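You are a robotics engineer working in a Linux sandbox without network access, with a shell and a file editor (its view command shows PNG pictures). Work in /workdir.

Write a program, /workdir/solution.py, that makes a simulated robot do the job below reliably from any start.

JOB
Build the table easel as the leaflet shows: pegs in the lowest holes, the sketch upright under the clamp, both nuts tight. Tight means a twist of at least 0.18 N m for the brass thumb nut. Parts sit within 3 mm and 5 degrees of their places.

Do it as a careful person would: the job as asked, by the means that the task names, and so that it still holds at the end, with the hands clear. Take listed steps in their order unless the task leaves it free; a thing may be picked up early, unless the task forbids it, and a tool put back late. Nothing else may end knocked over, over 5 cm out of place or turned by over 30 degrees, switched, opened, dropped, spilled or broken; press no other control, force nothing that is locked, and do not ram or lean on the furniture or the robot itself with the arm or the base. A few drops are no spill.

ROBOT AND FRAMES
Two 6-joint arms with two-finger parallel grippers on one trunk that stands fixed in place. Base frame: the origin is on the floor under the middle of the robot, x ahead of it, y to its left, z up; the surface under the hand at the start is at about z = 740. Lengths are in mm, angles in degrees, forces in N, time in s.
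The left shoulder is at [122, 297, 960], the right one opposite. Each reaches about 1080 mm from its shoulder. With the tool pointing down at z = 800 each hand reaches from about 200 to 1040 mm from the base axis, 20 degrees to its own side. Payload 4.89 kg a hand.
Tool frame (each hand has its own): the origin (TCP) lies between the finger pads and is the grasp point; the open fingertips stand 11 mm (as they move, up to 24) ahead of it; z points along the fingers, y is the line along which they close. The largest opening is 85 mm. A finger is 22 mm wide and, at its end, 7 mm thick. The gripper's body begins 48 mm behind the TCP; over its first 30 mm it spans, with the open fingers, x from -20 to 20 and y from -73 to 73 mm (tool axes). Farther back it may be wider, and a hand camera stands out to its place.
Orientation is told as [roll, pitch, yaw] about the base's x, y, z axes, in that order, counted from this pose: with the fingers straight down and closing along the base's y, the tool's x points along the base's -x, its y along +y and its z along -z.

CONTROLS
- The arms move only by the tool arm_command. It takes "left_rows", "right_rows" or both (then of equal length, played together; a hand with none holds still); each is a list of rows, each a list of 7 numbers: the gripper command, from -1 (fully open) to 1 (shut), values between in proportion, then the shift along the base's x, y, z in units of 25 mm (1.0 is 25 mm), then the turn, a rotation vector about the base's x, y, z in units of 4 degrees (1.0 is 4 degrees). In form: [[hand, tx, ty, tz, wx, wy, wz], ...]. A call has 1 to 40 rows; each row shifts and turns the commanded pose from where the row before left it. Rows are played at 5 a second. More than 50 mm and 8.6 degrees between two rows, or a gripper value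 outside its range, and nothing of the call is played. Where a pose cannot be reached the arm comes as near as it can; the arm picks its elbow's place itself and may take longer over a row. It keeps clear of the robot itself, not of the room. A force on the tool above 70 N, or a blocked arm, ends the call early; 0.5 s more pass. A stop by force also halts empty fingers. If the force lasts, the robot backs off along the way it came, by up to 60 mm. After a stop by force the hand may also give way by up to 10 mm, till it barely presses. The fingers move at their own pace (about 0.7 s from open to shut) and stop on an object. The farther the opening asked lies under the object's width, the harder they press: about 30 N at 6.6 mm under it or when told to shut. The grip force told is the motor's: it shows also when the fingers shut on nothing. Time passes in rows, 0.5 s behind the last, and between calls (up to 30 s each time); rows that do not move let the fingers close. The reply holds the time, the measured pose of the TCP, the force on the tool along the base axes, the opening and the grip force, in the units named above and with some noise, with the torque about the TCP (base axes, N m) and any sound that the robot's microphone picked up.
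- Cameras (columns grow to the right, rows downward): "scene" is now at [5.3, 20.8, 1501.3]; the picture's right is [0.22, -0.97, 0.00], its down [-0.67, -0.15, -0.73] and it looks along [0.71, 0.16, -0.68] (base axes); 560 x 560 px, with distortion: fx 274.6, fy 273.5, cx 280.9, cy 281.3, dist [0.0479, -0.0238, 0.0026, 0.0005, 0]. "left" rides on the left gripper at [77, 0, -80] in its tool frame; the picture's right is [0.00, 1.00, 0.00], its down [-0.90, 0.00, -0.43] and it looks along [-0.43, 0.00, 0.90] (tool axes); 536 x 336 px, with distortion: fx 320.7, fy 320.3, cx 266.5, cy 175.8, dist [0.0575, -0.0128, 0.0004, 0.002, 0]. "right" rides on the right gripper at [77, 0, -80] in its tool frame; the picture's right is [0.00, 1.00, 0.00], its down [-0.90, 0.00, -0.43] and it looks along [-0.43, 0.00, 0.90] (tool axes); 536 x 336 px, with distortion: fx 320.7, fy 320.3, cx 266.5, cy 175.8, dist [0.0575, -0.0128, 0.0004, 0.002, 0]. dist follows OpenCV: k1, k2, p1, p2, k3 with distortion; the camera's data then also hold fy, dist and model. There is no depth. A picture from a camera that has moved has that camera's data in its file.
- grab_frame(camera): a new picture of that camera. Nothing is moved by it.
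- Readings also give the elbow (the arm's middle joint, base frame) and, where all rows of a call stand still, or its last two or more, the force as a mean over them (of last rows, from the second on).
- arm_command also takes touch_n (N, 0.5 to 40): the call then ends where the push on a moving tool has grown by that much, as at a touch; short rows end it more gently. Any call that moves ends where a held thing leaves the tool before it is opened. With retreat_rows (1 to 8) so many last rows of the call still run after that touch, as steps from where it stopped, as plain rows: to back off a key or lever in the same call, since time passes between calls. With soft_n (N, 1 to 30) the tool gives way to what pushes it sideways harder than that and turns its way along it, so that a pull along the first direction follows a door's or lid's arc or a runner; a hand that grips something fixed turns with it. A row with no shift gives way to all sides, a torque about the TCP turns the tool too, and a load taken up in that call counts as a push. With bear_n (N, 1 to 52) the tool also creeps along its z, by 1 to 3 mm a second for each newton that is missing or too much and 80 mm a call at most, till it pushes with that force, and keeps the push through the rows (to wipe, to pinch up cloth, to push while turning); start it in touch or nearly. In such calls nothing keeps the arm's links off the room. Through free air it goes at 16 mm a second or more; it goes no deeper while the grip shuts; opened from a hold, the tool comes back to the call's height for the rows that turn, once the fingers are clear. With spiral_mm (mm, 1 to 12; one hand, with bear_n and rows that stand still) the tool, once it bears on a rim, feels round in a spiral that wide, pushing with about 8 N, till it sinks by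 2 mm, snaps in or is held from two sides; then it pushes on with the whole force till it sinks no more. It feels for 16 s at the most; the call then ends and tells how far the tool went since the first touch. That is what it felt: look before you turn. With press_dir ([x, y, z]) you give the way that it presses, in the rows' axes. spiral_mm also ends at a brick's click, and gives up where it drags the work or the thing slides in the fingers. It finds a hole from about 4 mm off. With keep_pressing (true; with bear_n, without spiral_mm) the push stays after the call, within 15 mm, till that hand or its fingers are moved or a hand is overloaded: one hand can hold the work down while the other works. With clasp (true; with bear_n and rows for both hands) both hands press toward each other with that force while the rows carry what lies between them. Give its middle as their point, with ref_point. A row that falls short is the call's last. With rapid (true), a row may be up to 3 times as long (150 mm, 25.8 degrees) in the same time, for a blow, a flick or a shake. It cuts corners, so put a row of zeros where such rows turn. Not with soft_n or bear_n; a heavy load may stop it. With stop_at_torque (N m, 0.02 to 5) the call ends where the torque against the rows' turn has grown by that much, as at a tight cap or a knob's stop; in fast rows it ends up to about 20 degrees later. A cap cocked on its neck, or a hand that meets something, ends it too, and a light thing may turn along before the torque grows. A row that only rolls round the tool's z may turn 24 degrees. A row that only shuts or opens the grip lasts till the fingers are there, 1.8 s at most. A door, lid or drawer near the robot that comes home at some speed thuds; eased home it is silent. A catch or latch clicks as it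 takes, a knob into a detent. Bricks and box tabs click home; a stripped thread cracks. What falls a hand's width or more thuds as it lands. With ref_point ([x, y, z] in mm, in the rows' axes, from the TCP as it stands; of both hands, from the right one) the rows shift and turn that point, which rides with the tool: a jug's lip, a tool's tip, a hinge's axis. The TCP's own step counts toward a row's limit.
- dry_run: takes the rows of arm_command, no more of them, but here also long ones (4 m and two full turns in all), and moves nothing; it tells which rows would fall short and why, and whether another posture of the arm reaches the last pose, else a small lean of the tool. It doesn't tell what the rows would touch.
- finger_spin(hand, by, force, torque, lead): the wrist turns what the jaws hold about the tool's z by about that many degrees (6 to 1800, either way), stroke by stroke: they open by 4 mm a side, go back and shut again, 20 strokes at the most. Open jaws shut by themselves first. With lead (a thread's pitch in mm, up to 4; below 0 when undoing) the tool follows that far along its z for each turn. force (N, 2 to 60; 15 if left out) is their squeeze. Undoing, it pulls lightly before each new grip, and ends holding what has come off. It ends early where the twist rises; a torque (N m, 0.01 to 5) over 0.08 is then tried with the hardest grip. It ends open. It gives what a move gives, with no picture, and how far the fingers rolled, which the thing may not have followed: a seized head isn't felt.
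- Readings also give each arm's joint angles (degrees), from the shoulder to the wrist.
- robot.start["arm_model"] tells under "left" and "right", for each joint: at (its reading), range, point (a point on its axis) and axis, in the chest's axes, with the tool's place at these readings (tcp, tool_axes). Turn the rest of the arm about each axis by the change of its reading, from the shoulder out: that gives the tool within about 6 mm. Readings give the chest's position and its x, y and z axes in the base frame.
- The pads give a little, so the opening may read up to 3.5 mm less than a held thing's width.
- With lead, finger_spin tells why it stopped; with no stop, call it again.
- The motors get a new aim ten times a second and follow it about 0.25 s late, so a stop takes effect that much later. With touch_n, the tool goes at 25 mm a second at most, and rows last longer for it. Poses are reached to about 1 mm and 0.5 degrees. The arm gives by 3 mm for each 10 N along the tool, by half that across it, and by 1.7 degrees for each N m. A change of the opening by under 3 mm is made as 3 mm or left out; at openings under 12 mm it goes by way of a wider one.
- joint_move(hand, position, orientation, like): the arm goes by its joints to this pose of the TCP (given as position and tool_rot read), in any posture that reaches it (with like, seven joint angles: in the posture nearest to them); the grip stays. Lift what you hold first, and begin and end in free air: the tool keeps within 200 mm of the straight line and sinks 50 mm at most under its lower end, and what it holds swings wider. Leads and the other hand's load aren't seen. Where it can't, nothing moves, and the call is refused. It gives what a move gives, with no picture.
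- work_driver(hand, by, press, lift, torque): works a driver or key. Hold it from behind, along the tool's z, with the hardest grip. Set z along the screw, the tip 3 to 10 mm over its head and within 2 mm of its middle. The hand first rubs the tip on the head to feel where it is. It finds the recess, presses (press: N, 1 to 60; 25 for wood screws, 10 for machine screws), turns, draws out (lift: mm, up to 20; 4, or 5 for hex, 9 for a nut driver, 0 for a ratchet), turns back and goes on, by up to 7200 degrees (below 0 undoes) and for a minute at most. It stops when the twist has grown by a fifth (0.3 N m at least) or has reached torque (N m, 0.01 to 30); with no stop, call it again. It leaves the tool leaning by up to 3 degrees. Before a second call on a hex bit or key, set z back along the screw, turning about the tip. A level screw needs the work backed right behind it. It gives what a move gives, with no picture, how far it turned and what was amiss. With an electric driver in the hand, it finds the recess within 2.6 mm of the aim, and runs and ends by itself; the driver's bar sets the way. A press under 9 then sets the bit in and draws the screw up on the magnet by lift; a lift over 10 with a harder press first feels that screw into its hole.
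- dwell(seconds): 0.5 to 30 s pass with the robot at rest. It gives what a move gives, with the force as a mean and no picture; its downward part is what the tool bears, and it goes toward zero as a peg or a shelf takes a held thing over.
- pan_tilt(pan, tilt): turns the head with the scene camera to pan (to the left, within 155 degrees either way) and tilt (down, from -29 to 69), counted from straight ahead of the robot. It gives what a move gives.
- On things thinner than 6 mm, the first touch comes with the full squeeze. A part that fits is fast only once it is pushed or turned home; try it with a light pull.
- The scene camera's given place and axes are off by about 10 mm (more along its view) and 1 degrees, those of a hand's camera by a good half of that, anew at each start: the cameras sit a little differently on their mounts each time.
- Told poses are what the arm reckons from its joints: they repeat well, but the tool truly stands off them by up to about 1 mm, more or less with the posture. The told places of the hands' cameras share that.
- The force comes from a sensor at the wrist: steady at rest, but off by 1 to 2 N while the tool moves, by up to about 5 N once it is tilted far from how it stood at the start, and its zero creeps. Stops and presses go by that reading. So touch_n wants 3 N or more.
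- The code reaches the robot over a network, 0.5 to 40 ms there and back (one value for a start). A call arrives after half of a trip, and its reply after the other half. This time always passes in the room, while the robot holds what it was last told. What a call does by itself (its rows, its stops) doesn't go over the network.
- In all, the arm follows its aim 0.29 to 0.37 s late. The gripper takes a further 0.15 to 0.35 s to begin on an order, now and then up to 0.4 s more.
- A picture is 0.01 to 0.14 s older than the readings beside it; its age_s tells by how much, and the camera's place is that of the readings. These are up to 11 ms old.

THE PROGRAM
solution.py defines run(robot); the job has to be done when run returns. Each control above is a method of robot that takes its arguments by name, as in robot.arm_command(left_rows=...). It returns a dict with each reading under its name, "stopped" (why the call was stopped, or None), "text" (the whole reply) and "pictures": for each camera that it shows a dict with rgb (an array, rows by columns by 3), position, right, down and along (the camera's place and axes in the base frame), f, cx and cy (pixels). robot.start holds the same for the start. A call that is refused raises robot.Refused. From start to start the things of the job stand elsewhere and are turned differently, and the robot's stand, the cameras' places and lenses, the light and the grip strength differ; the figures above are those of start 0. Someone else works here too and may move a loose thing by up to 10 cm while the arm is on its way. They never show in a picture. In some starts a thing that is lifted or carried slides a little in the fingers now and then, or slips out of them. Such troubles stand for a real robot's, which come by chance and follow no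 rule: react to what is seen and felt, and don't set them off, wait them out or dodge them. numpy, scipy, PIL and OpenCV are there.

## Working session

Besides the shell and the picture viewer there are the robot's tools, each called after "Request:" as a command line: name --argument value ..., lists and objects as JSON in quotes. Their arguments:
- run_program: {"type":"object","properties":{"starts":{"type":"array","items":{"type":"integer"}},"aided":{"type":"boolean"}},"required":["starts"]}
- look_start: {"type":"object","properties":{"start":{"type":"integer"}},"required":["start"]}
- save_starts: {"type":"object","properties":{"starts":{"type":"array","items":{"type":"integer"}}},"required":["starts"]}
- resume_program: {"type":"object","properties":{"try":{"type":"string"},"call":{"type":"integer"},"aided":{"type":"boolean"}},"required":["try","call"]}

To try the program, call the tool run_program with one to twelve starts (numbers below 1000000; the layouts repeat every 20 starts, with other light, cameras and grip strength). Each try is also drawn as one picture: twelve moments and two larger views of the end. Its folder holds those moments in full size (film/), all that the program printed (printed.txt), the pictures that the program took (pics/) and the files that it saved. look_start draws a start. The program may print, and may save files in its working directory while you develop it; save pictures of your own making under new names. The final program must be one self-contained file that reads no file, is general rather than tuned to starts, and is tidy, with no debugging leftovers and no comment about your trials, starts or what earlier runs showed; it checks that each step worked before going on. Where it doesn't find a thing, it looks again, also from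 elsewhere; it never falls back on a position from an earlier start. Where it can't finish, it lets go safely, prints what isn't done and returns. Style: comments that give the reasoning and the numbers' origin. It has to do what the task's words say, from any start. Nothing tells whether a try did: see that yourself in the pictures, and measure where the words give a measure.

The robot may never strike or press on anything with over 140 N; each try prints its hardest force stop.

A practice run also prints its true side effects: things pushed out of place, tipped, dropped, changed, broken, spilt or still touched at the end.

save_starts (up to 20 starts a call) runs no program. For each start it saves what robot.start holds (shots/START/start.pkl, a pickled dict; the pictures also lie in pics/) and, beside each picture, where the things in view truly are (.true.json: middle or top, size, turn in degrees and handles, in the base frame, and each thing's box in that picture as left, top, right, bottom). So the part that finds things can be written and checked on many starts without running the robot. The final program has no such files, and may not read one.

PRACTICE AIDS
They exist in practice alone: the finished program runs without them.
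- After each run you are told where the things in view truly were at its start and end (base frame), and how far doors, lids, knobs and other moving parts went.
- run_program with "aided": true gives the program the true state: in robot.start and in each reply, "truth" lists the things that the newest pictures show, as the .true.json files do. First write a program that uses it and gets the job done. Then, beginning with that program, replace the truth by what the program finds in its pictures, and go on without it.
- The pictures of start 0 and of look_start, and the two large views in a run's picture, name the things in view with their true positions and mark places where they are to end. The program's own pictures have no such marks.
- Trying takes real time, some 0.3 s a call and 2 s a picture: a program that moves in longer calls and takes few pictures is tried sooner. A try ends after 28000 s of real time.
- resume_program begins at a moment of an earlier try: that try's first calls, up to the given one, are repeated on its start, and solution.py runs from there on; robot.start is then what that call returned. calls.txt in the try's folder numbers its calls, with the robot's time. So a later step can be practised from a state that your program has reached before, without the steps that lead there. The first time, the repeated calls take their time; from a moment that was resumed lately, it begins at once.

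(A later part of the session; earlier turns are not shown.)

Request:
run_program --starts '[71,72,73,74,75,76,77,78,79,80,81,82]' --aided true

```text
start 71: the program ran to its end; ended at 1178 s after 526 calls; force stops 0; side effects: none; picture: runs/035_start71/film.png
truly, at the start (base frame, mm): easel base middle [955.0, 42.0, 770.0], turned 179.0 degrees; canvas ledge middle [691.0, 379.0, 749.0], turned -96.0 degrees; sketched canvas middle [794.0, -204.0, 811.0], turned -75.0 degrees; canvas clamp middle [778.0, 351.0, 749.0], turned -84.0 degrees; top rail middle [849.0, 283.0, 746.0], turned -88.0 degrees; steel water cup middle [662.0, 98.0, 765.0], turned 145.0 degrees; easel upright middle [552.0, 381.0, 748.0], turned 14.0 degrees; ledge peg middle [736.0, 35.0, 764.0], turned -122.0 degrees; brass washer middle [632.0, -100.0, 769.0], turned -89.0 degrees; easel upright middle [627.0, 316.0, 748.0], turned 0.0 degrees; ledge peg middle [647.0, -314.0, 764.0], turned -147.0 degrees; brass washer middle [633.0, -155.0, 769.0], turned -89.0 degrees; brass thumb nut middle [631.0, -230.0, 767.0], turned -89.0 degrees; brass thumb nut middle [687.0, -229.0, 767.0], turned -89.0 degrees; small parts block middle [658.0, -170.0, 754.0], turned -89.0 degrees; canvas holder middle [794.0, -204.0, 755.0], turned -75.0 degrees
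truly, at the end (base frame, mm): easel base middle [590.0, 76.0, 770.0], turned -94.0 degrees; canvas ledge middle [619.0, 74.0, 845.0], turned -95.0 degrees; sketched canvas middle [624.0, 73.0, 912.0], turned -94.0 degrees; canvas clamp middle [645.0, 72.0, 976.0], turned -94.0 degrees; top rail middle [659.0, 70.0, 998.0], turned 85.0 degrees; steel water cup middle [533.0, -2.0, 774.0], turned -144.0 degrees; easel upright middle [632.0, 13.0, 888.0], turned -95.0 degrees; ledge peg middle [613.0, 135.0, 831.0], turned -112.0 degrees; easel upright middle [641.0, 132.0, 888.0], turned -95.0 degrees; ledge peg middle [604.0, 15.0, 831.0], turned 71.0 degrees; brass washer middle [655.0, 11.0, 1005.0], turned -165.0 degrees; brass thumb nut middle [665.0, 130.0, 1014.0], turned -104.0 degrees; brass thumb nut middle [656.0, 11.0, 1014.0], turned 164.0 degrees
While setting the base: the fingers met something on the way down to the upright.
While fitting the nut: the easel is not where it was.
The easel is built.

start 72: the program ran to its end; ended at 740 s after 395 calls; force stops 0; side effects: none; picture: runs/035_start72/film.png
truly, at the start (base frame, mm): easel base middle [748.0, 18.0, 770.0], turned 7.0 degrees; canvas ledge middle [592.0, 332.0, 749.0], turned -90.0 degrees; sketched canvas middle [746.0, -218.0, 811.0], turned -104.0 degrees; canvas clamp middle [673.0, 224.0, 749.0], turned -90.0 degrees; top rail middle [743.0, 278.0, 746.0], turned -96.0 degrees; steel water cup middle [557.0, 82.0, 765.0], turned -164.0 degrees; easel upright middle [450.0, 277.0, 748.0], turned -16.0 degrees; ledge peg middle [500.0, -10.0, 764.0], turned 25.0 degrees; brass washer middle [559.0, -226.0, 769.0], turned -98.0 degrees; easel upright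 middle [526.0, 324.0, 748.0], turned 0.0 degrees; ledge peg middle [431.0, -156.0, 764.0], turned 61.0 degrees; brass washer middle [551.0, -281.0, 769.0], turned -98.0 degrees; brass thumb nut middle [537.0, -354.0, 767.0], turned -98.0 degrees; brass thumb nut middle [593.0, -362.0, 767.0], turned -98.0 degrees; easel leaflet middle [905.0, 409.0, 873.0], turned -92.0 degrees; small parts block middle [573.0, -299.0, 754.0], turned -98.0 degrees
truly, at the end (base frame, mm): easel base middle [606.0, 0.0, 770.0], turned -90.0 degrees; canvas ledge middle [592.0, 332.0, 749.0], turned -90.0 degrees; sketched canvas middle [746.0, -218.0, 811.0], turned -104.0 degrees; canvas clamp middle [673.0, 224.0, 749.0], turned -90.0 degrees; top rail middle [743.0, 278.0, 746.0], turned -96.0 degrees; steel water cup middle [602.0, 480.0, 765.0], turned -164.0 degrees; easel upright middle [653.0, -59.0, 888.0], turned -90.0 degrees; ledge peg middle [625.0, 61.0, 832.0], turned -85.0 degrees; brass washer middle [559.0, -226.0, 769.0], turned -98.0 degrees; easel upright middle [652.0, 61.0, 888.0], turned -90.0 degrees; ledge peg middle [625.0, -59.0, 831.0], turned 94.0 degrees; brass washer middle [551.0, -281.0, 769.0], turned -98.0 degrees; brass thumb nut middle [537.0, -354.0, 767.0], turned -98.0 degrees; brass thumb nut middle [593.0, -362.0, 767.0], turned -98.0 degrees
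While fitting the ledge: the fingers met something on the way down to the ledge.
While fitting the ledge: the fingers met something on the way down to the ledge.
While fitting the ledge: the fingers met something on the way down to the ledge.
While fitting the ledge: the fingers met something on the way down to the ledge.
While fitting the ledge: the fingers met something on the way down to the ledge.
While fitting the ledge: the fingers met something on the way down to the ledge.
Not done: fitting the ledge; fitting the canvas; fitting the clamp; fitting the rail; fitting the washer; fitting the washer; fitting the nut; fitting the nut; fitting the cup.

start 73: the program ran to its end; ended at 1054 s after 476 calls; force stops 0; side effects: none; picture: runs/035_start73/film.png
truly, at the start (base frame, mm): easel base middle [719.0, 50.0, 770.0], turned -93.0 degrees; canvas ledge middle [753.0, 339.0, 749.0], turned -86.0 degrees; sketched canvas middle [884.0, -173.0, 811.0], turned -107.0 degrees; canvas clamp middle [826.0, 320.0, 749.0], turned -90.0 degrees; top rail middle [906.0, 344.0, 746.0], turned -77.0 degrees; steel water cup middle [584.0, -39.0, 765.0], turned -134.0 degrees; easel upright middle [599.0, 361.0, 748.0], turned 8.0 degrees; ledge peg middle [916.0, -47.0, 764.0], turned -69.0 degrees; brass washer middle [670.0, -146.0, 769.0], turned -96.0 degrees; easel upright middle [678.0, 324.0, 748.0], turned 3.0 degrees; ledge peg middle [693.0, -359.0, 764.0], turned 126.0 degrees; brass washer middle [664.0, -200.0, 769.0], turned -96.0 degrees; brass thumb nut middle [651.0, -274.0, 767.0], turned -96.0 degrees; brass thumb nut middle [707.0, -280.0, 767.0], turned -96.0 degrees; small parts block middle [686.0, -218.0, 754.0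], turned -96.0 degrees
truly, at the end (base frame, mm): easel base middle [615.0, 29.0, 770.0], turned -90.0 degrees; canvas ledge middle [645.0, 30.0, 845.0], turned -90.0 degrees; sketched canvas middle [650.0, 28.0, 912.0], turned -90.0 degrees; canvas clamp middle [671.0, 30.0, 976.0], turned -90.0 degrees; top rail middle [685.0, 29.0, 998.0], turned 90.0 degrees; steel water cup middle [565.0, -53.0, 774.0], turned -160.0 degrees; easel upright middle [662.0, -30.0, 888.0], turned -90.0 degrees; ledge peg middle [634.0, 89.0, 831.0], turned 141.0 degrees; easel upright middle [662.0, 89.0, 888.0], turned -90.0 degrees; ledge peg middle [634.0, -30.0, 831.0], turned -83.0 degrees; brass washer middle [686.0, -31.0, 1005.0], turned 20.0 degrees; brass thumb nut middle [687.0, 89.0, 1014.0], turned -105.0 degrees; brass thumb nut middle [687.0, -30.0, 1014.0], turned 16.0 degrees
The easel is built.

start 74: the program ran to its end; ended at 1050 s after 445 calls; force stops 0; side effects: none; picture: runs/035_start74/film.png
truly, at the start (base frame, mm): easel base middle [650.0, 87.0, 770.0], turned -92.0 degrees; canvas ledge middle [590.0, 346.0, 749.0], turned -88.0 degrees; sketched canvas middle [666.0, -290.0, 811.0], turned -109.0 degrees; canvas clamp middle [675.0, 341.0, 749.0], turned -100.0 degrees; top rail middle [761.0, 340.0, 746.0], turned -96.0 degrees; steel water cup middle [472.0, 29.0, 765.0], turned -60.0 degrees; easel upright middle [452.0, 242.0, 748.0], turned 11.0 degrees; ledge peg middle [813.0, -24.0, 764.0], turned -92.0 degrees; brass washer middle [500.0, -222.0, 769.0], turned -93.0 degrees; easel upright middle [526.0, 317.0, 748.0], turned -3.0 degrees; ledge peg middle [866.0, -50.0, 764.0], turned 180.0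 degrees; brass washer middle [497.0, -277.0, 769.0], turned -93.0 degrees; brass thumb nut middle [489.0, -351.0, 767.0], turned -93.0 degrees; brass thumb nut middle [545.0, -354.0, 767.0], turned -93.0 degrees; small parts block middle [520.0, -293.0, 754.0], turned -93.0 degrees; canvas holder middle [666.0, -290.0, 755.0], turned -109.0 degrees
truly, at the end (base frame, mm): easel base middle [595.0, -50.0, 770.0], turned -90.0 degrees; canvas ledge middle [625.0, -51.0, 845.0], turned -90.0 degrees; sketched canvas middle [630.0, -50.0, 912.0], turned -90.0 degrees; canvas clamp middle [650.0, -50.0, 976.0], turned -90.0 degrees; top rail middle [664.0, -51.0, 998.0], turned -90.0 degrees; steel water cup middle [545.0, -132.0, 774.0], turned -152.0 degrees; easel upright middle [641.0, -110.0, 888.0], turned -90.0 degrees; easel upright middle [641.0, 9.0, 888.0], turned -91.0 degrees; ledge peg middle [614.0, -110.0, 831.0], turned -92.0 degrees; brass thumb nut middle [666.0, 9.0, 1014.0], turned -16.0 degrees; brass thumb nut middle [665.0, -110.0, 1014.0], turned -103.0 degrees; small parts block middle [520.0, -293.0, 754.0], turned -93.0 degrees
While fitting the peg: the peg has slipped out of the fingers.
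The easel is built.

start 75: the program ran to its end; ended at 1087 s after 557 calls; force stops 0; side effects: none; picture: runs/035_start75/film.png
truly, at the start (base frame, mm): easel base middle [676.0, 118.0, 770.0], turned -71.0 degrees; canvas ledge middle [693.0, 437.0, 749.0], turned -87.0 degrees; sketched canvas middle [792.0, -144.0, 811.0], turned -85.0 degrees; canvas clamp middle [815.0, 360.0, 749.0], turned 85.0 degrees; top rail middle [940.0, 123.0, 746.0], turned -45.0 degrees; steel water cup middle [518.0, -251.0, 765.0], turned 14.0 degrees; easel upright middle [522.0, 402.0, 748.0], turned 1.0 degrees; ledge peg middle [989.0, -20.0, 764.0], turned -85.0 degrees; brass washer middle [641.0, -70.0, 769.0], turned -94.0 degrees; easel upright middle [613.0, 445.0, 748.0], turned 10.0 degrees; ledge peg middle [603.0, -283.0, 764.0], turned 20.0 degrees; brass washer middle [637.0, -124.0, 769.0], turned -94.0 degrees; brass thumb nut middle [628.0, -199.0, 767.0], turned -94.0 degrees; brass thumb nut middle [684.0, -203.0, 767.0], turned -94.0 degrees; small parts block middle [660.0, -141.0, 754.0], turned -94.0 degrees; canvas holder middle [792.0, -144.0, 755.0], turned -85.0 degrees
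truly, at the end (base frame, mm): easel base middle [606.0, 120.0, 770.0], turned -110.0 degrees; canvas ledge middle [633.0, 110.0, 846.0], turned -110.0 degrees; sketched canvas middle [638.0, 108.0, 912.0], turned -110.0 degrees; canvas clamp middle [658.0, 102.0, 976.0], turned -109.0 degrees; top rail middle [671.0, 96.0, 998.0], turned 70.0 degrees; steel water cup middle [518.0, -251.0, 765.0], turned 14.0 degrees; easel upright middle [629.0, 48.0, 888.0], turned -110.0 degrees; easel upright middle [670.0, 161.0, 888.0], turned -110.0 degrees; ledge peg middle [603.0, 57.0, 831.0], turned -137.0 degrees; brass washer middle [652.0, 39.0, 1005.0], turned -1.0 degrees; brass thumb nut middle [693.0, 152.0, 1014.0], turned -117.0 degrees; brass thumb nut middle [667.0, -156.0, 767.0], turned -94.0 degrees
While fitting the nut: the nut is not where it was.
While fitting the nut: no nut is in sight.
While fitting the nut: no nut is in sight.
While fitting the nut: no nut is in sight.
While fitting the nut: no nut is in sight.
While fitting the nut: no nut is in sight.
Not done: fitting the nut; fitting the cup.

start 76: the program ran to its end; ended at 1043 s after 460 calls; force stops 0; side effects: none; picture: runs/035_start76/film.png
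truly, at the start (base frame, mm): easel base middle [609.0, 91.0, 770.0], turned -171.0 degrees; canvas ledge middle [645.0, 326.0, 749.0], turned -94.0 degrees; sketched canvas middle [872.0, -110.0, 811.0], turned -106.0 degrees; canvas clamp middle [735.0, 363.0, 749.0], turned -86.0 degrees; top rail middle [795.0, 320.0, 746.0], turned -90.0 degrees; steel water cup middle [671.0, -60.0, 765.0], turned -176.0 degrees; easel upright middle [515.0, 378.0, 748.0], turned -3.0 degrees; ledge peg middle [477.0, -33.0, 764.0], turned -153.0 degrees; brass washer middle [571.0, -164.0, 769.0], turned -86.0 degrees; easel upright middle [568.0, 365.0, 748.0], turned -3.0 degrees; ledge peg middle [611.0, -65.0, 764.0], turned -133.0 degrees; brass washer middle [575.0, -219.0, 769.0], turned -86.0 degrees; brass thumb nut middle [576.0, -294.0, 767.0], turned -86.0 degrees; brass thumb nut middle [631.0, -290.0, 767.0], turned -86.0 degrees; small parts block middle [599.0, -232.0, 754.0], turned -86.0 degrees; canvas holder middle [872.0, -110.0, 755.0], turned -106.0 degrees
truly, at the end (base frame, mm): easel base middle [565.0, 80.0, 770.0], turned -70.0 degrees; canvas ledge middle [593.0, 90.0, 846.0], turned -70.0 degrees; sketched canvas middle [599.0, 92.0, 912.0], turned -70.0 degrees; canvas clamp middle [618.0, 99.0, 976.0], turned -70.0 degrees; top rail middle [631.0, 103.0, 998.0], turned -70.0 degrees; steel water cup middle [547.0, -14.0, 774.0], turned 117.0 degrees; easel upright middle [630.0, 40.0, 888.0], turned -70.0 degrees; ledge peg middle [563.0, 143.0, 831.0], turned 114.0 degrees; easel upright middle [589.0, 152.0, 888.0], turned -70.0 degrees; brass thumb nut middle [612.0, 161.0, 1014.0], turned -88.0 degrees; brass thumb nut middle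 [653.0, 49.0, 1014.0], turned -16.0 degrees
While fitting the nut: the fingers did not close on the nut.
The easel is built.

start 77: the program ran to its end; ended at 1019 s after 423 calls; force stops 0; side effects: none; picture: runs/035_start77/film.png
truly, at the start (base frame, mm): easel base middle [638.0, -43.0, 770.0], turned -13.0 degrees; canvas ledge middle [856.0, -106.0, 749.0], turned -73.0 degrees; sketched canvas middle [797.0, -374.0, 811.0], turned -72.0 degrees; canvas clamp middle [720.0, 214.0, 749.0], turned -72.0 degrees; top rail middle [846.0, 101.0, 746.0], turned -82.0 degrees; steel water cup middle [549.0, -270.0, 765.0], turned -154.0 degrees; easel upright middle [531.0, 250.0, 748.0], turned 9.0 degrees; ledge peg middle [538.0, -425.0, 764.0], turned 73.0 degrees; brass washer middle [626.0, -280.0, 769.0], turned -90.0 degrees; easel upright middle [601.0, 223.0, 748.0], turned 4.0 degrees; ledge peg middle [591.0, -178.0, 764.0], turned -110.0 degrees; brass washer middle [626.0, -335.0, 769.0], turned -90.0 degrees; brass thumb nut middle [622.0, -410.0, 767.0], turned -90.0 degrees; brass thumb nut middle [678.0, -410.0, 767.0], turned -90.0 degrees; small parts block middle [650.0, -350.0, 754.0], turned -90.0 degrees; canvas holder middle [797.0, -374.0, 755.0], turned -72.0 degrees
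truly, at the end (base frame, mm): easel base middle [595.0, -20.0, 770.0], turned -90.0 degrees; canvas ledge middle [625.0, -21.0, 846.0], turned -90.0 degrees; sketched canvas middle [630.0, -20.0, 912.0], turned -90.0 degrees; canvas clamp middle [651.0, -21.0, 976.0], turned -90.0 degrees; top rail middle [665.0, -21.0, 998.0], turned 90.0 degrees; steel water cup middle [544.0, -102.0, 774.0], turned 175.0 degrees; easel upright middle [641.0, -80.0, 888.0], turned -90.0 degrees; ledge peg middle [614.0, -80.0, 831.0], turned -128.0 degrees; easel upright middle [642.0, 39.0, 888.0], turned -90.0 degrees; brass thumb nut middle [667.0, 39.0, 1014.0], turned -98.0 degrees; brass thumb nut middle [666.0, -80.0, 1014.0], turned -99.0 degrees
The easel is built.

start 78: the program ran to its end; ended at 1114 s after 637 calls; force stops 0; side effects: none; picture: runs/035_start78/film.png
truly, at the start (base frame, mm): easel base middle [787.0, 67.0, 770.0], turned 5.0 degrees; canvas ledge middle [696.0, 429.0, 749.0], turned -97.0 degrees; sketched canvas middle [826.0, -137.0, 811.0], turned -80.0 degrees; canvas clamp middle [782.0, 408.0, 749.0], turned -88.0 degrees; top rail middle [850.0, 396.0, 746.0], turned -89.0 degrees; steel water cup middle [540.0, -180.0, 765.0], turned -5.0 degrees; easel upright middle [528.0, 339.0, 748.0], turned 1.0 degrees; ledge peg middle [571.0, 32.0, 764.0], turned 144.0 degrees; brass washer middle [672.0, -128.0, 769.0], turned -101.0 degrees; easel upright middle [593.0, 429.0, 748.0], turned 0.0 degrees; ledge peg middle [662.0, 272.0, 764.0], turned 9.0 degrees; brass washer middle [661.0, -182.0, 769.0], turned -101.0 degrees; brass thumb nut middle [643.0, -255.0, 767.0], turned -101.0 degrees; brass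 thumb nut middle [698.0, -265.0, 767.0], turned -101.0 degrees; small parts block middle [682.0, -201.0, 754.0], turned -101.0 degrees; canvas holder middle [826.0, -137.0, 755.0], turned -80.0 degrees
truly, at the end (base frame, mm): easel base middle [606.0, 39.0, 770.0], turned -70.0 degrees; canvas ledge middle [634.0, 50.0, 845.0], turned -70.0 degrees; sketched canvas middle [640.0, 50.0, 912.0], turned -70.0 degrees; canvas clamp middle [658.0, 58.0, 976.0], turned -70.0 degrees; top rail middle [671.0, 63.0, 998.0], turned -70.0 degrees; steel water cup middle [540.0, -180.0, 765.0], turned -5.0 degrees; easel upright middle [630.0, 112.0, 888.0], turned -70.0 degrees; ledge peg middle [645.0, -11.0, 831.0], turned -71.0 degrees; brass washer middle [693.0, 7.0, 1005.0], turned 130.0 degrees; easel upright middle [671.0, -2.0, 888.0], turned -70.0 degrees; ledge peg middle [604.0, 102.0, 831.0], turned -117.0 degrees; brass washer middle [652.0, 119.0, 1005.0], turned -2.0 degrees; brass thumb nut middle [643.0, -255.0, 767.0], turned -101.0 degrees; brass thumb nut middle [698.0, -265.0, 767.0], turned -101.0 degrees
While setting the base: the base has slipped out of the fingers.
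While setting the base: the base has slipped out of the fingers.
While fitting the ledge: the ledge has slipped out of the fingers.
While fitting the rail: the rail is not where it was.
While fitting the washer: the washer has slipped out of the fingers.
While fitting the washer: the washer has slipped out of the fingers.
While fitting the washer: no washer is in sight.
While fitting the washer: no washer is in sight.
While fitting the washer: no washer is in sight.
While fitting the washer: no washer is in sight.
Not done: fitting the washer; fitting the nut; fitting the nut; fitting the cup.

start 79: the program ran to its end; ended at 1058 s after 556 calls; force stops 0; side effects: none; picture: runs/035_start79/film.png
truly, at the start (base frame, mm): easel base middle [619.0, 76.0, 770.0], turned -84.0 degrees; canvas ledge middle [652.0, 422.0, 749.0], turned -89.0 degrees; sketched canvas middle [764.0, -170.0, 811.0], turned -86.0 degrees; canvas clamp middle [730.0, 357.0, 749.0], turned -86.0 degrees; top rail middle [791.0, 379.0, 746.0], turned -89.0 degrees; steel water cup middle [474.0, -3.0, 765.0], turned -31.0 degrees; easel upright middle [508.0, 367.0, 748.0], turned 3.0 degrees; ledge peg middle [800.0, 62.0, 764.0], turned -117.0 degrees; brass washer middle [546.0, -107.0, 769.0], turned -85.0 degrees; easel upright middle [575.0, 370.0, 748.0], turned -4.0 degrees; ledge peg middle [917.0, -123.0, 764.0], turned 40.0 degrees; brass washer middle [550.0, -161.0, 769.0], turned -85.0 degrees; brass thumb nut middle [552.0, -236.0, 767.0], turned -85.0 degrees; brass thumb nut middle [608.0, -232.0, 767.0], turned -85.0 degrees; small parts block middle [575.0, -174.0, 754.0], turned -85.0 degrees; canvas holder middle [764.0, -170.0,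 755.0], turned -86.0 degrees
truly, at the end (base frame, mm): easel base middle [619.0, 77.0, 770.0], turned -84.0 degrees; canvas ledge middle [649.0, 80.0, 846.0], turned -83.0 degrees; sketched canvas middle [654.0, 82.0, 912.0], turned -83.0 degrees; canvas clamp middle [674.0, 84.0, 976.0], turned -83.0 degrees; top rail middle [688.0, 86.0, 999.0], turned 97.0 degrees; steel water cup middle [474.0, -3.0, 765.0], turned -31.0 degrees; easel upright middle [672.0, 23.0, 888.0], turned -83.0 degrees; ledge peg middle [631.0, 139.0, 831.0], turned -156.0 degrees; easel upright middle [659.0, 142.0, 888.0], turned -84.0 degrees; ledge peg middle [645.0, 19.0, 831.0], turned -95.0 degrees; brass washer middle [696.0, 26.0, 1006.0], turned -152.0 degrees; brass thumb nut middle [604.0, -243.0, 767.0], turned -90.0 degrees; brass thumb nut middle [683.0, 146.0, 1014.0], turned -96.0 degrees
While fitting the nut: the fingers did not close on the nut.
While fitting the nut: no nut is in sight.
While fitting the nut: no nut is in sight.
While fitting the nut: no nut is in sight.
While fitting the nut: no nut is in sight.
While fitting the nut: no nut is in sight.
Not done: fitting the nut; fitting the cup.

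start 80: the program ran to its end; ended at 953 s after 407 calls; force stops 0; side effects: none; picture: runs/035_start80/film.png
truly, at the start (base frame, mm): easel base middle [752.0, 100.0, 770.0], turned 88.0 degrees; canvas ledge middle [644.0, 440.0, 749.0], turned -88.0 degrees; sketched canvas middle [778.0, -161.0, 811.0], turned -98.0 degrees; canvas clamp middle [729.0, 328.0, 749.0], turned -80.0 degrees; top rail middle [807.0, 420.0, 746.0], turned -88.0 degrees; steel water cup middle [534.0, 151.0, 765.0], turned -10.0 degrees; easel upright middle [515.0, 489.0, 748.0], turned 4.0 degrees; ledge peg middle [927.0, -76.0, 764.0], turned 23.0 degrees; brass washer middle [533.0, -111.0, 769.0], turned -97.0 degrees; easel upright middle [579.0, 470.0, 748.0], turned -2.0 degrees; ledge peg middle [609.0, -35.0, 764.0], turned -93.0 degrees; brass washer middle [527.0, -166.0, 769.0], turned -97.0 degrees; brass thumb nut middle [514.0, -240.0, 767.0], turned -97.0 degrees; brass thumb nut middle [569.0, -246.0, 767.0], turned -97.0 degrees; small parts block middle [549.0, -183.0, 754.0], turned -97.0 degrees; canvas holder middle [778.0, -161.0, 755.0], turned -98.0 degrees
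truly, at the end (base frame, mm): easel base middle [655.0, 111.0, 770.0], turned -100.0 degrees; canvas ledge middle [684.0, 105.0, 845.0], turned -100.0 degrees; sketched canvas middle [689.0, 105.0, 912.0], turned -100.0 degrees; canvas clamp middle [709.0, 101.0, 976.0], turned -100.0 degrees; top rail middle [723.0, 98.0, 998.0], turned 80.0 degrees; steel water cup middle [592.0, 39.0, 774.0], turned -50.0 degrees; easel upright middle [690.0, 44.0, 888.0], turned -100.0 degrees; ledge peg middle [663.0, 49.0, 831.0], turned 129.0 degrees; easel upright middle [711.0, 162.0, 888.0], turned -100.0 degrees; brass thumb nut middle [735.0, 157.0, 1014.0], turned -109.0 degrees; brass thumb nut middle [715.0, 40.0, 1014.0], turned 13.0 degrees
The easel is built.

start 81: the program ran to its end; ended at 1053 s after 445 calls; force stops 0; side effects: none; picture: runs/035_start81/film.png
truly, at the start (base frame, mm): easel base middle [820.0, -38.0, 770.0], turned -57.0 degrees; canvas ledge middle [789.0, 325.0, 749.0], turned -91.0 degrees; sketched canvas middle [934.0, -282.0, 811.0], turned -60.0 degrees; canvas clamp middle [879.0, 247.0, 749.0], turned -99.0 degrees; top rail middle [975.0, 246.0, 746.0], turned -88.0 degrees; steel water cup middle [635.0, -282.0, 765.0], turned 2.0 degrees; easel upright middle [635.0, 279.0, 748.0], turned 1.0 degrees; ledge peg middle [653.0, -72.0, 764.0], turned 18.0 degrees; brass washer middle [737.0, -239.0, 769.0], turned -83.0 degrees; easel upright middle [686.0, 250.0, 748.0], turned 0.0 degrees; ledge peg middle [637.0, -152.0, 764.0], turned 119.0 degrees; brass washer middle [744.0, -294.0, 769.0], turned -83.0 degrees; brass thumb nut middle [750.0, -369.0, 767.0], turned -83.0 degrees; brass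 thumb nut middle [806.0, -361.0, 767.0], turned -83.0 degrees; small parts block middle [770.0, -305.0, 754.0], turned -83.0 degrees
truly, at the end (base frame, mm): easel base middle [665.0, -1.0, 770.0], turned -90.0 degrees; canvas ledge middle [695.0, -1.0, 846.0], turned -90.0 degrees; sketched canvas middle [700.0, -1.0, 912.0], turned -90.0 degrees; canvas clamp middle [721.0, -1.0, 976.0], turned -90.0 degrees; top rail middle [735.0, -1.0, 998.0], turned -90.0 degrees; steel water cup middle [615.0, -83.0, 774.0], turned -28.0 degrees; easel upright middle [712.0, 59.0, 888.0], turned -90.0 degrees; ledge peg middle [684.0, -60.0, 831.0], turned 129.0 degrees; easel upright middle [712.0, -60.0, 888.0], turned -90.0 degrees; ledge peg middle [685.0, 59.0, 831.0], turned 73.0 degrees; brass washer middle [736.0, -61.0, 1005.0], turned -154.0 degrees; brass thumb nut middle [737.0, 59.0, 1014.0], turned -133.0 degrees; brass thumb nut middle [737.0, -60.0, 1014.0], turned 110.0 degrees
The easel is built.

start 82: the program ran to its end; ended at 1005 s after 432 calls; force stops 0; side effects: none; picture: runs/035_start82/film.png
truly, at the start (base frame, mm): easel base middle [864.0, -30.0, 770.0], turned -2.0 degrees; canvas ledge middle [744.0, 293.0, 749.0], turned -91.0 degrees; sketched canvas middle [898.0, -240.0, 811.0], turned -118.0 degrees; canvas clamp middle [908.0, 265.0, 749.0], turned -95.0 degrees; top rail middle [805.0, 100.0, 746.0], turned 169.0 degrees; steel water cup middle [670.0, 77.0, 765.0], turned 1.0 degrees; easel upright middle [594.0, 305.0, 748.0], turned 0.0 degrees; ledge peg middle [685.0, -205.0, 764.0], turned -137.0 degrees; brass washer middle [677.0, -278.0, 769.0], turned -87.0 degrees; easel upright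 middle [665.0, 318.0, 748.0], turned 6.0 degrees; ledge peg middle [690.0, -41.0, 764.0], turned -59.0 degrees; brass washer middle [679.0, -333.0, 769.0], turned -87.0 degrees; brass thumb nut middle [679.0, -408.0, 767.0], turned -87.0 degrees; brass thumb nut middle [735.0, -405.0, 767.0], turned -87.0 degrees; small parts block middle [704.0, -346.0, 754.0], turned -87.0 degrees; canvas holder middle [898.0, -240.0, 755.0], turned -118.0 degrees
truly, at the end (base frame, mm): easel base middle [626.0, -41.0, 770.0], turned -90.0 degrees; canvas ledge middle [655.0, -40.0, 846.0], turned -90.0 degrees; sketched canvas middle [659.0, -41.0, 912.0], turned -90.0 degrees; canvas clamp middle [679.0, -41.0, 976.0], turned -90.0 degrees; top rail middle [693.0, -41.0, 999.0], turned 90.0 degrees; steel water cup middle [576.0, -122.0, 774.0], turned -29.0 degrees; easel upright middle [672.0, 19.0, 888.0], turned -91.0 degrees; easel upright middle [672.0, -100.0, 888.0], turned -91.0 degrees; ledge peg middle [645.0, -100.0, 831.0], turned 95.0 degrees; brass thumb nut middle [695.0, 19.0, 1014.0], turned 105.0 degrees; brass thumb nut middle [695.0, -100.0, 1014.0], turned -108.0 degrees
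The easel is built.
```

```bash
cd /workdir/dev && cat lg.sh; cat p8_hands.py
```

```text
#!/bin/bash
# lg.sh DIR [before] [after]: log lines round each trouble
grep -v "  spot\|  found\|  seat \|  arrived" /workdir/runs/$1/log.txt | sed -e 's/; the commanded pose[^"]*"*//; s/the force on the tool changed by as much as was asked/TOUCH/g; s/  */ /g' | grep -B${2:-12} -A${3:-1} "TROUBLE" | cut -c1-170


# ---------------------------------------------------------------------------
# Taking things and setting them down.
# ---------------------------------------------------------------------------
HOVER = 55.0        # the hand stops this high over a grip, where its camera sees the thing
ENOUGH, AMPLE = 4.0, 14.0       # clearances: the least that is taken, and the most that counts


class Grip:
    """The tool's pose in a thing's frame.

    The fingers come down the floor's z and close along its y; their lowest corner ends at
    its origin. lean tips the hand about the closing line, above 0 with the camera up. cant
    tips it sideways, which gains 4 mm of reach a degree, but may leave the thing askew
    between the pads. cost says how much less the grip is liked, in mm of clearance.
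    A grip that skims goes on down until the fingers touch what the thing lies on.
    """

    def __init__(self, floor, width, lean, cant, cost, skims=False):
        lean_lift, cant_lift = np.abs(np.sin(np.radians([lean, cant]))) * [11, width / 2 + 12]
        tips = floor @ shift(0, 0, lean_lift + cant_lift)
        hand = DOWN @ ry(lean) @ shift(0, 0, -tip_reach(width))
        self.tool, self.entry = tips @ hand, tips @ rx(cant) @ hand
        self.width, self.cost, self.skims = width, cost, skims
        self.builds = cost < 10 and not cant    # the others only serve to lay a thing elsewhere


def all_round(step):
    return [rz(a) for a in range(0, 360, step)]


@functools.lru_cache(maxsize=None)
def grips(kind):
    """The fingertips stay 1.5 mm over what a thing lies on."""
    def plain(floor, width, cost=0, cants=(0, -8, 8)):
        return [(floor @ way, width, lean, cant, cost + abs(lean) / 8 + abs(cant) / 2)
                for way in all_round(180) for lean in (0, -18, 18, -35, 35) for cant in cants]

    def along_post(z, half):
        return shift(0, half - 1.5, z) @ rx(90) @ rz(90)

    def aslant(z, width, angle, aside, depth):
        """At an angle to a round thing's axis, so that it can be turned over by 90 degrees."""
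        return [(shift(0, 0, z) @ ry(side * angle) @ shift(side * aside, 0, -depth), width, 0, 0, 10) for side in (-1, 1)]

    table = {
        "base": plain(SOCKETS @ shift(0, 0, -29), 38, cants=[0]),
        # The hand leans towards the stud, so that it is above the foot when the upright
        # stands, and the camera sees the foot. The less it leans, the lower it must hold.
        "upright": [(rz(a) @ along_post(z, half), width, lean, 0, cost)
                    for a, half, width in ((0, 8, 22), (90, 11, 16))
                    for z, lean, cost in ((96, 52, 0), (82, 40, 1), (70, 28, 3))]
        + plain(along_post(120, 8), 22, 10) + plain(rz(90) @ along_post(120, 11), 16, 10),
        # Leaning, the hand is above the peg's axis at the hole, with the camera looking down on it.
        # The grips in the last line take one that lies.
        "peg": [(shift(6, 0, 23), 13.8, -22, 0, 0), (shift(5, 0, 22), 13.8, -40, 0, 3),
                (shift(0, 0, 24), 13.8, 0, 0, 10), (shift(-5, 0, 22), 13.8, 40, 0, 10)]
        + [(shift(5.85, 0, z) @ ry(-90), 13.8, lean, 0, cost) for z, lean, cost in ((29, 50, 4), (32, 0, 10), (32, 25, 10))],
        # The hand cannot pass between the uprights, so it holds the ledge outside them.
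        "ledge": [(shift(86 * side, -9, 1.5) @ rz(90 - 90 * side * np.sign(lean)), 50, lean, 0, cost)
                  for side in (-1, 1) for lean, cost in ((48, 0), (58, 2), (-38, 4))] + plain(shift(0, -9, 1.5), 50, 10),
        "canvas": plain(shift(0, 0, CANVAS[2] - 35), CANVAS[1], cants=[0]),
        "clamp": plain(shift(0, -9, -3.5), 50),
        "rail": plain(shift(0, 0, 1.5), 24),
        # The fingers pass the washer on both sides of its ridge. Leaning, the pads take it
        # near their lower corners. On a flat top only the very corners get down to it.
        "washer": [(shift(0, 0, -3), 21, 0, 0, 0), (shift(-5, 0, -4), 21, 22, 0, 2), (shift(5, 0, -4), 21, -22, 0, 3),
                   (shift(-5.8, 0, 1.3), 21, 58, 0, 9, True)],
        "nut": [(shift(0, 0, 2), 26.5, 0, 0, 0), (shift(0, 0, 2), 26.5, 25, 0, 10)]
        + aslant(9.75, 26.5, 45, 0, 4) + aslant(9.75, 26.5, 135, 8, 2.5),
        "cup": [(shift(0, 0, 16), 47, lean, 0, abs(lean) / 3) for lean in (0, -15, 15)]
        + aslant(28, 47, 45, 0, 10) + aslant(28, 47, 135, 0, 10),
    }
    return [Grip(way @ floor, *rest) for floor, *rest in table[kind] for way in likenesses(kind)]


def likenesses(kind):
    """The turns after which a thing is as before."""
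    return all_round(15 if kind == "washer" else 30 if kind in ROUND else 180 if kind in ("upright", "rail") else 360)


def upside_down(thing):
    return thing.kind in ("nut", "cup") and thing.pose[2, 2] < -0.5


def next_rests(thing):
    """The ways to set a thing down: level, on the side that is lowest now. A nut or a cup
    is stood up instead; from upside down, that goes by way of its side."""
    if upside_down(thing):
        return [ry(90) @ way for way in likenesses(thing.kind)]
    if thing.kind in ("nut", "cup"):
        return [shift()]
    up = max((rest[2, :3] for rest in LOOKS[thing.kind][2]), key=lambda v: v @ thing.pose[2, :3])
    return [turn(swing(thing.pose[:3, :3] @ up, Z)) @ thing.pose]


Hold = collections.namedtuple("Hold", "merit arm grip opening place source", defaults=[None] * 3)


class Hands(Room):
    latest = None       # the kind of thing that a hand last went for

    def park(self, arm):
        if gap(arm.aim, arm.rest)[0] > 20:
            self.travel(arm, arm.rest)

    def loose(self, kind=None):
        return [t for t in self.things if t.place is None and t.kind in ([kind] if kind else MOVABLE)]

    def holds(self, thing, pose, among=None, but=()):
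        """The ways to take a thing that rests at the pose, or to set it down there, best
        first; among: only these ways. Wide fingers forgive more, narrow ones fit in gaps."""
        found = []
        for arm in self.arms:
            obstacles = self.obstacles(arm, [thing, *but], [self.other(arm).rest])
            choice = [Hold(-g.cost, arm, g) for g in grips(thing.kind)] if among is None else among
            for hold in (h for h in choice if h.arm is arm):
                poses = [moved(pose @ hold.grip.entry, (0, 0, dz)) for dz in (0, 25, HOVER)]
                if poses[0][2, 2] > -0.4 or self.room_along(arm, poses[:1], obstacles, hold.grip.width, close=True) < ENOUGH:
                    continue
                options = []
                for spare, cost in [(9, 0)] if hold.grip.skims else [(22, 0), (14, 2), (9, 5)]:
                    width = hold.grip.width + spare
                    room = self.room_along(arm, poses, obstacles, width, close=True, enough=ENOUGH)
                    if room >= ENOUGH:
                        options.append((min(room, AMPLE) - cost + self.ease(arm, poses[2]), width))
                    if room == -np.inf or room >= AMPLE:
                        break
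                if options:
                    merit, width = max(options)
                    found.append(hold._replace(merit=hold.merit + merit - AMPLE, opening=min(width, hold.opening or 85)))
        return sorted(found, key=lambda hold: -hold.merit)

    @staticmethod
    def ease(arm, T):
        """0 for a pose well inside the joints' ranges and on the arm's own side, else less."""
        return min(arm.slack(arm.posture(T)[0]) - 30, 0) / 6 + min(arm.sign * T[1, 3], 0) / 100

    def free_spots(self, thing, keep_off=()):
        """Poses in which the thing could be set down, with 25 mm of bare table round it;
        those in easy reach and near to it come first."""
        here = thing.middle()
        rests = [figure(thing.kind, rest)[0] for rest in next_rests(thing)]
        taken = [t.footprint() for t in self.things if t is not thing] + list(keep_off)
        grid = sorted(itertools.product(range(420, 860, 30), range(-540, 570, 30)),
                      key=lambda p: abs(p[0] - 600) + 0.3 * abs(abs(p[1]) - 250) + 0.3 * np.hypot(*(p - here[:2])))
        for (x, y), yaw in itertools.product(grid, (0, 180, 90, -90, 45, -45, 135, -135)):
            spots = [shift(x, y, self.table) @ rz(yaw) @ rest for rest in rests]
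            patch = Thing(thing.kind, spots[0]).footprint(25)
            if inset(self.top, cv2.boxPoints(patch)).min() > 10 and not any(overlap(patch, t) for t in taken):
                yield from spots

    def shift_to(self, thing, spots, wanted=None):
        """Move a thing to the first of the spots that a hand can take it to, and where
        wanted(pose) holds. One that is turned over may drop its last 4 mm."""
        first = self.holds(thing, thing.pose)
        for spot in itertools.islice(spots if first else (), 400):
            holds = self.holds(thing, moved(spot, (0, 0, 4 * (spot[2, :3] @ thing.pose[2, :3] < 0.7))), first)
            if holds and (wanted is None or wanted(spot)):
                self.take(thing, holds[0])
                if not self.set_down(holds[0].arm, spot):
                    raise Trouble("the %s met something on the way down" % thing.kind)
                return True
        return False

    def sight(self, arm, thing):
        """Find a resting thing exactly in a new picture."""
        view = arm.look()
        move, edges = fit([view], [thing], shift(*thing.middle()), CLOSE_UP, self.solids([thing]), (14, 8, 4, 2.5))
        log("sight", thing.kind, untwist(inv(shift(*thing.middle())) @ move @ shift(*thing.middle())), edges)  #DEV
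        shot("sight_" + thing.kind, view, [Thing(thing.kind, move @ thing.pose)], self.solids([thing]))  #DEV
        if edges < 0.5:
            raise Trouble("the %s is not where it was" % thing.kind)
        thing.pose = move @ thing.pose

    def take(self, thing, hold):
        arm, grip, self.latest = hold.arm, hold.grip, thing.kind
        log("take", thing.kind, arm.side, "merit %.1f cost %.1f opening %d" % (hold.merit, grip.cost, hold.opening))  #DEV
        self.park(self.other(arm))
        arm.opening = hold.opening
        self.travel(arm, moved(thing.pose @ grip.entry, (0, 0, HOVER)))
        self.sight(arm, thing)
        target = thing.pose @ grip.entry
        arm.way_out = moved(target, (0, 0, HOVER))
        arm.play(between(arm.aim, moved(target, (0, 0, HOVER - 5))) + between(arm.way_out, target, 5)[1:], touch_n=5)
        if grip.skims and not arm.reply["stopped"]:
            arm.line(moved(target, (0, 0, -5)), 0.5, touch_n=3)
        log("  down", untwist(inv(target) @ arm.pose), arm.force, arm.reply["stopped"], extra(arm))  #DEV
        off = untwist(inv(target) @ arm.pose)
        if np.linalg.norm(off[:3]) > 3.5 + grip.skims:
            raise Trouble("the fingers met something on the way down to the " + thing.kind)
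        # The full squeeze would shoot a washer out from between the pads' corners.
        arm.jaws(grip.width - 3 if grip.skims else 0)
        log("  shut", untwist(inv(target) @ arm.pose), arm.width, arm.squeeze, arm.force)  #DEV
        if not -3.5 < arm.width - grip.width < (0.8 if grip.builds else 2.5) or arm.squeeze < 8:
            arm.jaws(hold.opening)
            raise Trouble("the fingers did not close on the " + thing.kind)
        # The pads centre and square the thing; only a miss in their own plane remains.
        arm.gripped = thing.held = inv(grip.tool @ twist(off * [1, 0, 1, 0, 1, 0]))
        arm.load, arm.hold = thing, hold._replace(source=thing.pose)
        if arm.line(arm.way_out, 12):
            raise Trouble("the %s did not come up" % thing.kind)
        arm.way_out = None

    def in_hand(self, arm, view):
        """Measure how the load lies between the pads, and return the share of its edges met.
        The camera sees the pads' plane edge-on, so it tells the load's tilt to 2 degrees only
        and its depth to 1.5 mm. The grip tells more, as the load rested level at a known
        height, unless the picture shows that it has slid."""
        thing = arm.load
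        if arm.width < arm.hold.grip.width - 3.5 or arm.squeeze < 3:
            arm.lost = True
            raise Trouble("the %s has slipped out of the fingers" % thing.kind)
        screens = self.solids([thing])
        up = (arm.gripped @ inv(arm.hold.source))[:3, 2]
        pads = arm.pose @ shift(0, 0, 12) @ ry(np.degrees(np.arctan2(up[0], up[2])))
        gripped = arm.pose @ arm.gripped

        def trial(sigma, x=0, z=0, tilt=0):
            pose = pads @ shift(x, 0, z) @ ry(tilt) @ inv(pads) @ gripped
            move, edges = fit([view], [Thing(thing.kind, pose)], pads, sigma, screens, (12, 6, 3, 2.5))
            return edges, move @ pose

        def likelihood(found):
            """A long slide or a tilt needs more proof than a short one, and one against gravity most."""
            move = found[1] @ inv(gripped)
            slide = apply(move, pads[:3, 3]) - pads[:3, 3]
            return found[0] - 0.005 * np.linalg.norm(slide) - 0.01 * gap(shift(), move)[1] \
                - 0.02 * max(min(slide[2], slide @ pads[:3, 2]), 0)

        edges, pose = trial((1.5, 0.3, 0.25, 0.1, 0.08, 0.2))
        log("  in hand", untwist(inv(pads) @ pose @ inv(gripped) @ pads), edges)  #DEV
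        if edges < 0.8:
            starts = [(x, 0) for x in (-12, -6, 6, 12)] + [(0, z) for z in (-18, -12, -6, 0, 6)]
            found = [trial((3, 0.3, 3, 0.2, 0.1, 0.2), *start) for start in starts]
            if thing.kind not in ("peg", "upright"):    # these point away from the camera and hardly show a tilt
                found += [trial((3, 0.3, 3, 0.2, 3.7, 0.2), 0, z, tilt) for z in (-12, -6, 0) for tilt in (-8, 0, 8)]
            slid = max(found, key=likelihood)
            log("  loose", untwist(inv(pads) @ slid[1] @ inv(gripped) @ pads)[[0, 2, 4]], slid[0], likelihood(slid))  #DEV
            if likelihood(slid) > max(edges + 0.12, 0.42):
                log("  SLID")  #DEV
                edges, pose = slid
                arm.gripped = inv(arm.pose) @ pose
        thing.held = inv(arm.pose) @ pose
        return edges

    def let_go(self, arm, way_out, spare=12):
        arm.jaws(arm.hold.grip.width + spare)
        self.solids()
        arm.load.held = None
        arm.load, arm.way_out = None, way_out
        arm.back_out()

    def set_down(self, arm, spot, doubt=False):
        """Lower the load until it touches; returns False, with the load still held, if that
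        is too high. Where it is in doubt or not seen, it may hang up to 25 mm lower."""
        thing = arm.load
        self.travel(arm, moved(spot @ inv(thing.held), (0, 0, HOVER - 15)))
        early = 25 if self.in_hand(arm, arm.look()) < 0.3 or doubt else 6
        heights = [*range(32, early, -4), *range(early, -7, -1)]
        target = spot @ inv(thing.held)
        arm.way_out = moved(target, (0, 0, HOVER))
        arm.play(between(arm.aim, moved(target, (0, 0, 36)), 8) + [moved(target, (0, 0, dz)) for dz in heights], touch_n=4)
        log("  set down", arm.pose[:3, 3] - target[:3, 3], arm.force, arm.reply["stopped"])  #DEV
        if arm.pose[2, 3] > target[2, 3] + early:
            arm.back_out()
            return False
        self.let_go(arm, arm.way_out)
        thing.pose = spot
        return True


def overlap(a, b):
    return cv2.rotatedRectangleIntersection(a, b)[0] > 0
```

```bash
cd /workdir/dev && sed -n 255,425p p9_job.py
```

```text
                    way_out = [way_in[-1] @ shift(0, 0, -d) for d in (0, 20, fitting.retreat)]
                    room = min(room, self.room_along(arm, way_out, obstacles, grip.width + 12, close=True))
                return min(room, AMPLE) - AMPLE + self.ease(arm, way_in[0]) - 12 * rolled if room >= ENOUGH else -np.inf

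            known = {}      # many pairs of grip and turn put the tool in the same pose
            for grip, way in itertools.product((g for g in grips(thing.kind) if g.builds), likenesses(thing.kind)):
                key = ((way @ grip.tool).round(3) + 0).tobytes()
                if key not in known:
                    known[key] = merit(self.base.pose @ place @ way, grip)
                if known[key] - grip.cost > found.get((arm, grip), [-np.inf])[0]:
                    found[arm, grip] = Hold(known[key] - grip.cost, arm, grip, None, place @ way)
        return list(found.values())

    def best_way(self, kind, place):
        """The holds that can seat a part of that kind; and the best of them that can also
        take one where it lies, or None, with that part."""
        if not self.loose(kind):
            raise Trouble("no %s is in sight" % kind)
        among = self.seatings(self.loose(kind)[0], place)
        options = [(hold, thing) for thing in self.loose(kind) for hold in self.holds(thing, thing.pose, among)]
        return among, *max(options, key=lambda option: option[0].merit, default=(None, self.loose(kind)[0]))

    def rehearse(self, base_pose, skip=()):
        """Go through the steps in thought, with the base at that pose. Yields for each the
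        room as it will then be and the result of best_way. The skipped things are left out."""
        stage = copy.copy(self)
        stage.base = Thing("base", base_pose)
        stage.things = [stage.base] + [t for t in self.things if t is not self.base and t not in skip]
        for kind, place in STEPS:
            if stage.loose(kind):
                among, hold, thing = stage.best_way(kind, place)
                yield stage, among, hold, thing
                stage.things.remove(thing)
            stage.things.append(Thing(kind, base_pose @ place))
            stage.things[-1].place = place

    def base_spot(self):
        """Where to build: facing the robot and about 600 mm ahead, as the arms hardly reach
        the nuts beyond 700. Costs are in mm from there. Parts in the way can be laid aside;
        the block, the canvas and the leaflet stay where they are."""
        others = [(t, t.footprint()) for t in self.things if t is not self.base]
        wishes = [(shift(x, y, self.table) @ rz(yaw - 90), 0) for x in range(545, 730, 10)
                  for y in range(-220, 230, 10) for yaw in range(-30, 31, 10)] + [(self.base.pose, -60)]
        options = []
        for pose, cost in wishes:
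            x, y, askew = pose[0, 3], pose[1, 3], abs(wrap(heading(pose[:3, 0]) + 90))
            cost += 0.5 * abs(x - 600) + 2 * max(x - 680, 0) + 0.2 * abs(y) + 0.5 * askew + 5 * max(askew - 30, 0)
            centre, size, angle = Thing("base", pose).footprint()
            patch = centre, np.add(size, 0 if pose is self.base.pose else 30), angle
            in_way = [t for t, other in others if overlap(patch, other)]
            if inset(self.top, cv2.boxPoints((centre, size, angle))).min() > 3 and all(t.kind in LIGHT for t in in_way):
                options.append((cost + 40 * len(in_way), pose, in_way))
        best, tried = (np.inf, None, None), []
        for cost, pose, in_way in sorted(options, key=lambda option: option[0]):
            if cost >= best[0] or len(tried) == 14:
                break
            if all(distance + 2 * angle > 45 for distance, angle in (gap(pose, other) for other in tried)):
                tried.append(pose)
                # The pegs may push the base back by some 8 mm.
                for _, among, hold, thing in self.rehearse(pose @ shift(0, 8), in_way):
                    # A washer laid on the bare table is hard to take up again.
                    cost += 4 * max(-hold.merit - 6, 0) if hold else 1000 if not among else 150 if thing.kind == "washer" else 50
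                    if cost >= best[0]:
                        break
                log("  spot", pose[:2, 3], round(heading(pose[:3, 0]) + 90), len(in_way), cost, thing.kind)  #DEV
                best = min(best, (cost, pose, in_way), key=lambda option: option[0])
        if best[1] is None:
            raise Trouble("there is no room for the base")
        return best[1:]

    def place_base(self):
        pose, in_way = self.base_spot()
        for thing in in_way:
            if not self.shift_to(thing, self.free_spots(thing, [Thing("base", pose).footprint(40)])):
                raise Trouble("the %s cannot be laid aside" % thing.kind)
        if pose is not self.base.pose and not self.shift_to(self.base, [pose]):
            raise Trouble("the base cannot be moved")

    def prepare(self):
        """Move what the growing easel would bar from the hands, while it can still be had."""
        for stage, among, hold, thing in self.rehearse(self.base.pose):
            if hold is None and not stage.holds(thing, thing.pose):
                self.shift_to(thing, self.free_spots(thing, [self.base.footprint(40)]),
                              lambda spot: stage.holds(thing, spot, among))

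    # -- Building -----------------------------------------------------------
    def build(self, kind, place):
        """Fetch a part and seat it. One that no grip takes straight there is first laid
        down where one does, or freed of a neighbour."""
        keep_off = [self.base.footprint(40)]
        for _ in range(4):
            among, hold, thing = self.best_way(kind, place)
            if hold:
                self.take(thing, hold)
                return self.seat(hold.arm, hold.place)
            if not among:
                break
            if any(self.shift_to(thing, self.free_spots(thing, keep_off),
                                 lambda spot: self.holds(thing, spot, None if upside_down(thing) else among))
                   for thing in self.loose(kind)):
                continue
            neighbours = [t for thing in self.loose(kind) if not self.holds(thing, thing.pose) for t in self.loose()
                          if t is not thing and t.kind in LIGHT and self.holds(thing, thing.pose, but=[t])]
            if not any(self.shift_to(t, self.free_spots(t, keep_off + [t.footprint(30)])) for t in neighbours):
                break
        raise Trouble("no hand can bring a %s to its place" % kind)

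    def brace(self, arm, busy):
        """Press the base down while the other hand goes through the busy poses: a peg takes
        more force than the 6 N at which the base slides. With 48 N on the plate's front half,
        friction holds 40 N in line with the peg, and 20 N from the plate's far end."""
        obstacles = self.obstacles(arm, [self.base], busy)
        with_base = self.obstacles(arm, (), busy)
        peg_x = apply(inv(self.base.pose), busy[0][:3, 3])[0]
        points = [(x, y) for x in (-108, -75, -45, -15, 15, 45, 75, 108) for y in (-55, -35, -12)
                  if np.hypot(*RECESS[:2, 3] - (x, y)) > 32]
        ways = itertools.product(points, (15, 30, 42), range(0, 360, 30), range(0, 360, 45))
        arm.opening, tried = 0, 0
        for (x, y), lean, towards, roll in sorted(ways, key=lambda way: abs(way[0][0] - peg_x) + 2 * way[1]):
            touch = self.base.pose @ shift(x, y, PLATE + lean / 5) @ rz(towards) @ ry(lean) @ rz(roll) @ shift(0, 0, 24) @ DOWN
            poses = [moved(touch, (0, 0, dz)) for dz in (10, 30, 50)]
            if self.room_along(arm, poses, obstacles, 0, enough=12) < 12 or self.room_along(arm, poses, with_base, 0) < 5:
                continue
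            # While the hand presses, its aim lies some 22 mm under the plate's top.
            if not self.guard_allows(arm, [poses[-1], touch, moved(touch, (0, 0, -22))], busy):
                continue
            poses, tried = self.route(arm, poses[-1]), tried + 1
            if poses is None and tried < 12:
                continue
            if poses is None or arm.play(poses):
                break
            log("  brace", round(peg_x), x, y, lean, towards, roll)  #DEV
            arm.way_out = arm.aim
            arm.line(moved(touch, (0, 0, 8)))
            arm.play([arm.aim] * 10, bear_n=48, press_dir=[0, 0, -1], keep_pressing=True)
            log("  braced", arm.pose[:3, 3] - touch[:3, 3], arm.force)  #DEV
            return
        raise Trouble("the free hand cannot hold the base")

    def sight_easel(self, views):
        """Find what is built so far in new pictures, and return how it has moved."""
        easel = self.built()
        self.move_easel(shift(0, 0, self.table - self.base.pose[2, 3]))
        move, edges = fit(views, easel, self.base.pose, CLOSE_UP, self.solids(easel), (14, 8, 4, 2.5))
        log("  easel", untwist(inv(self.base.pose) @ move @ self.base.pose), edges)  #DEV
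        if edges < 0.4:
            shot("lost", views[-1], easel, self.solids(easel))  #DEV
            raise Trouble("the easel is not where it was")
        self.move_easel(move)
        return move

    def line_up(self, arm, place, views):
        """Measure the load and its mates in the same pictures, so that the camera's own
        errors cancel, and return the pose that the load is to end in."""
        thing = arm.load
        views.append(arm.look())
        if self.in_hand(arm, views[-1]) < 0.3 and len(views) == 1:
            raise Trouble("the %s is not seen in the fingers" % thing.kind)
        views[-1].load = placed(thing.shape, arm.pose @ thing.held)
        if len(views) == 1:
            self.sight_easel(views)
        mates = sorted(self.built(["upright"]), key=lambda t: gap(t.place, place)[0])
        if thing.kind in ("upright", "cup"):
            mates = [self.base]
        elif thing.kind in ROUND:
            mates = mates[:1]
        for mate in mates:
            # An upright may lean any way within its play, which is 3 mm at its top.
            pivot, sigma = (self.base.pose @ place, (1.5, 1.5, 1, 0.3, 0.3, 0.3)) if mate is self.base else \
                (mate.pose @ shift(0, 0, SOCKET_DEPTH / 2), (1.2, 1.2, 0.7, 0.6, 0.6, 0.3))
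            move, edges = fit(views, [mate], pivot, sigma, self.solids([mate, thing]), (10, 5, 2.5))
```

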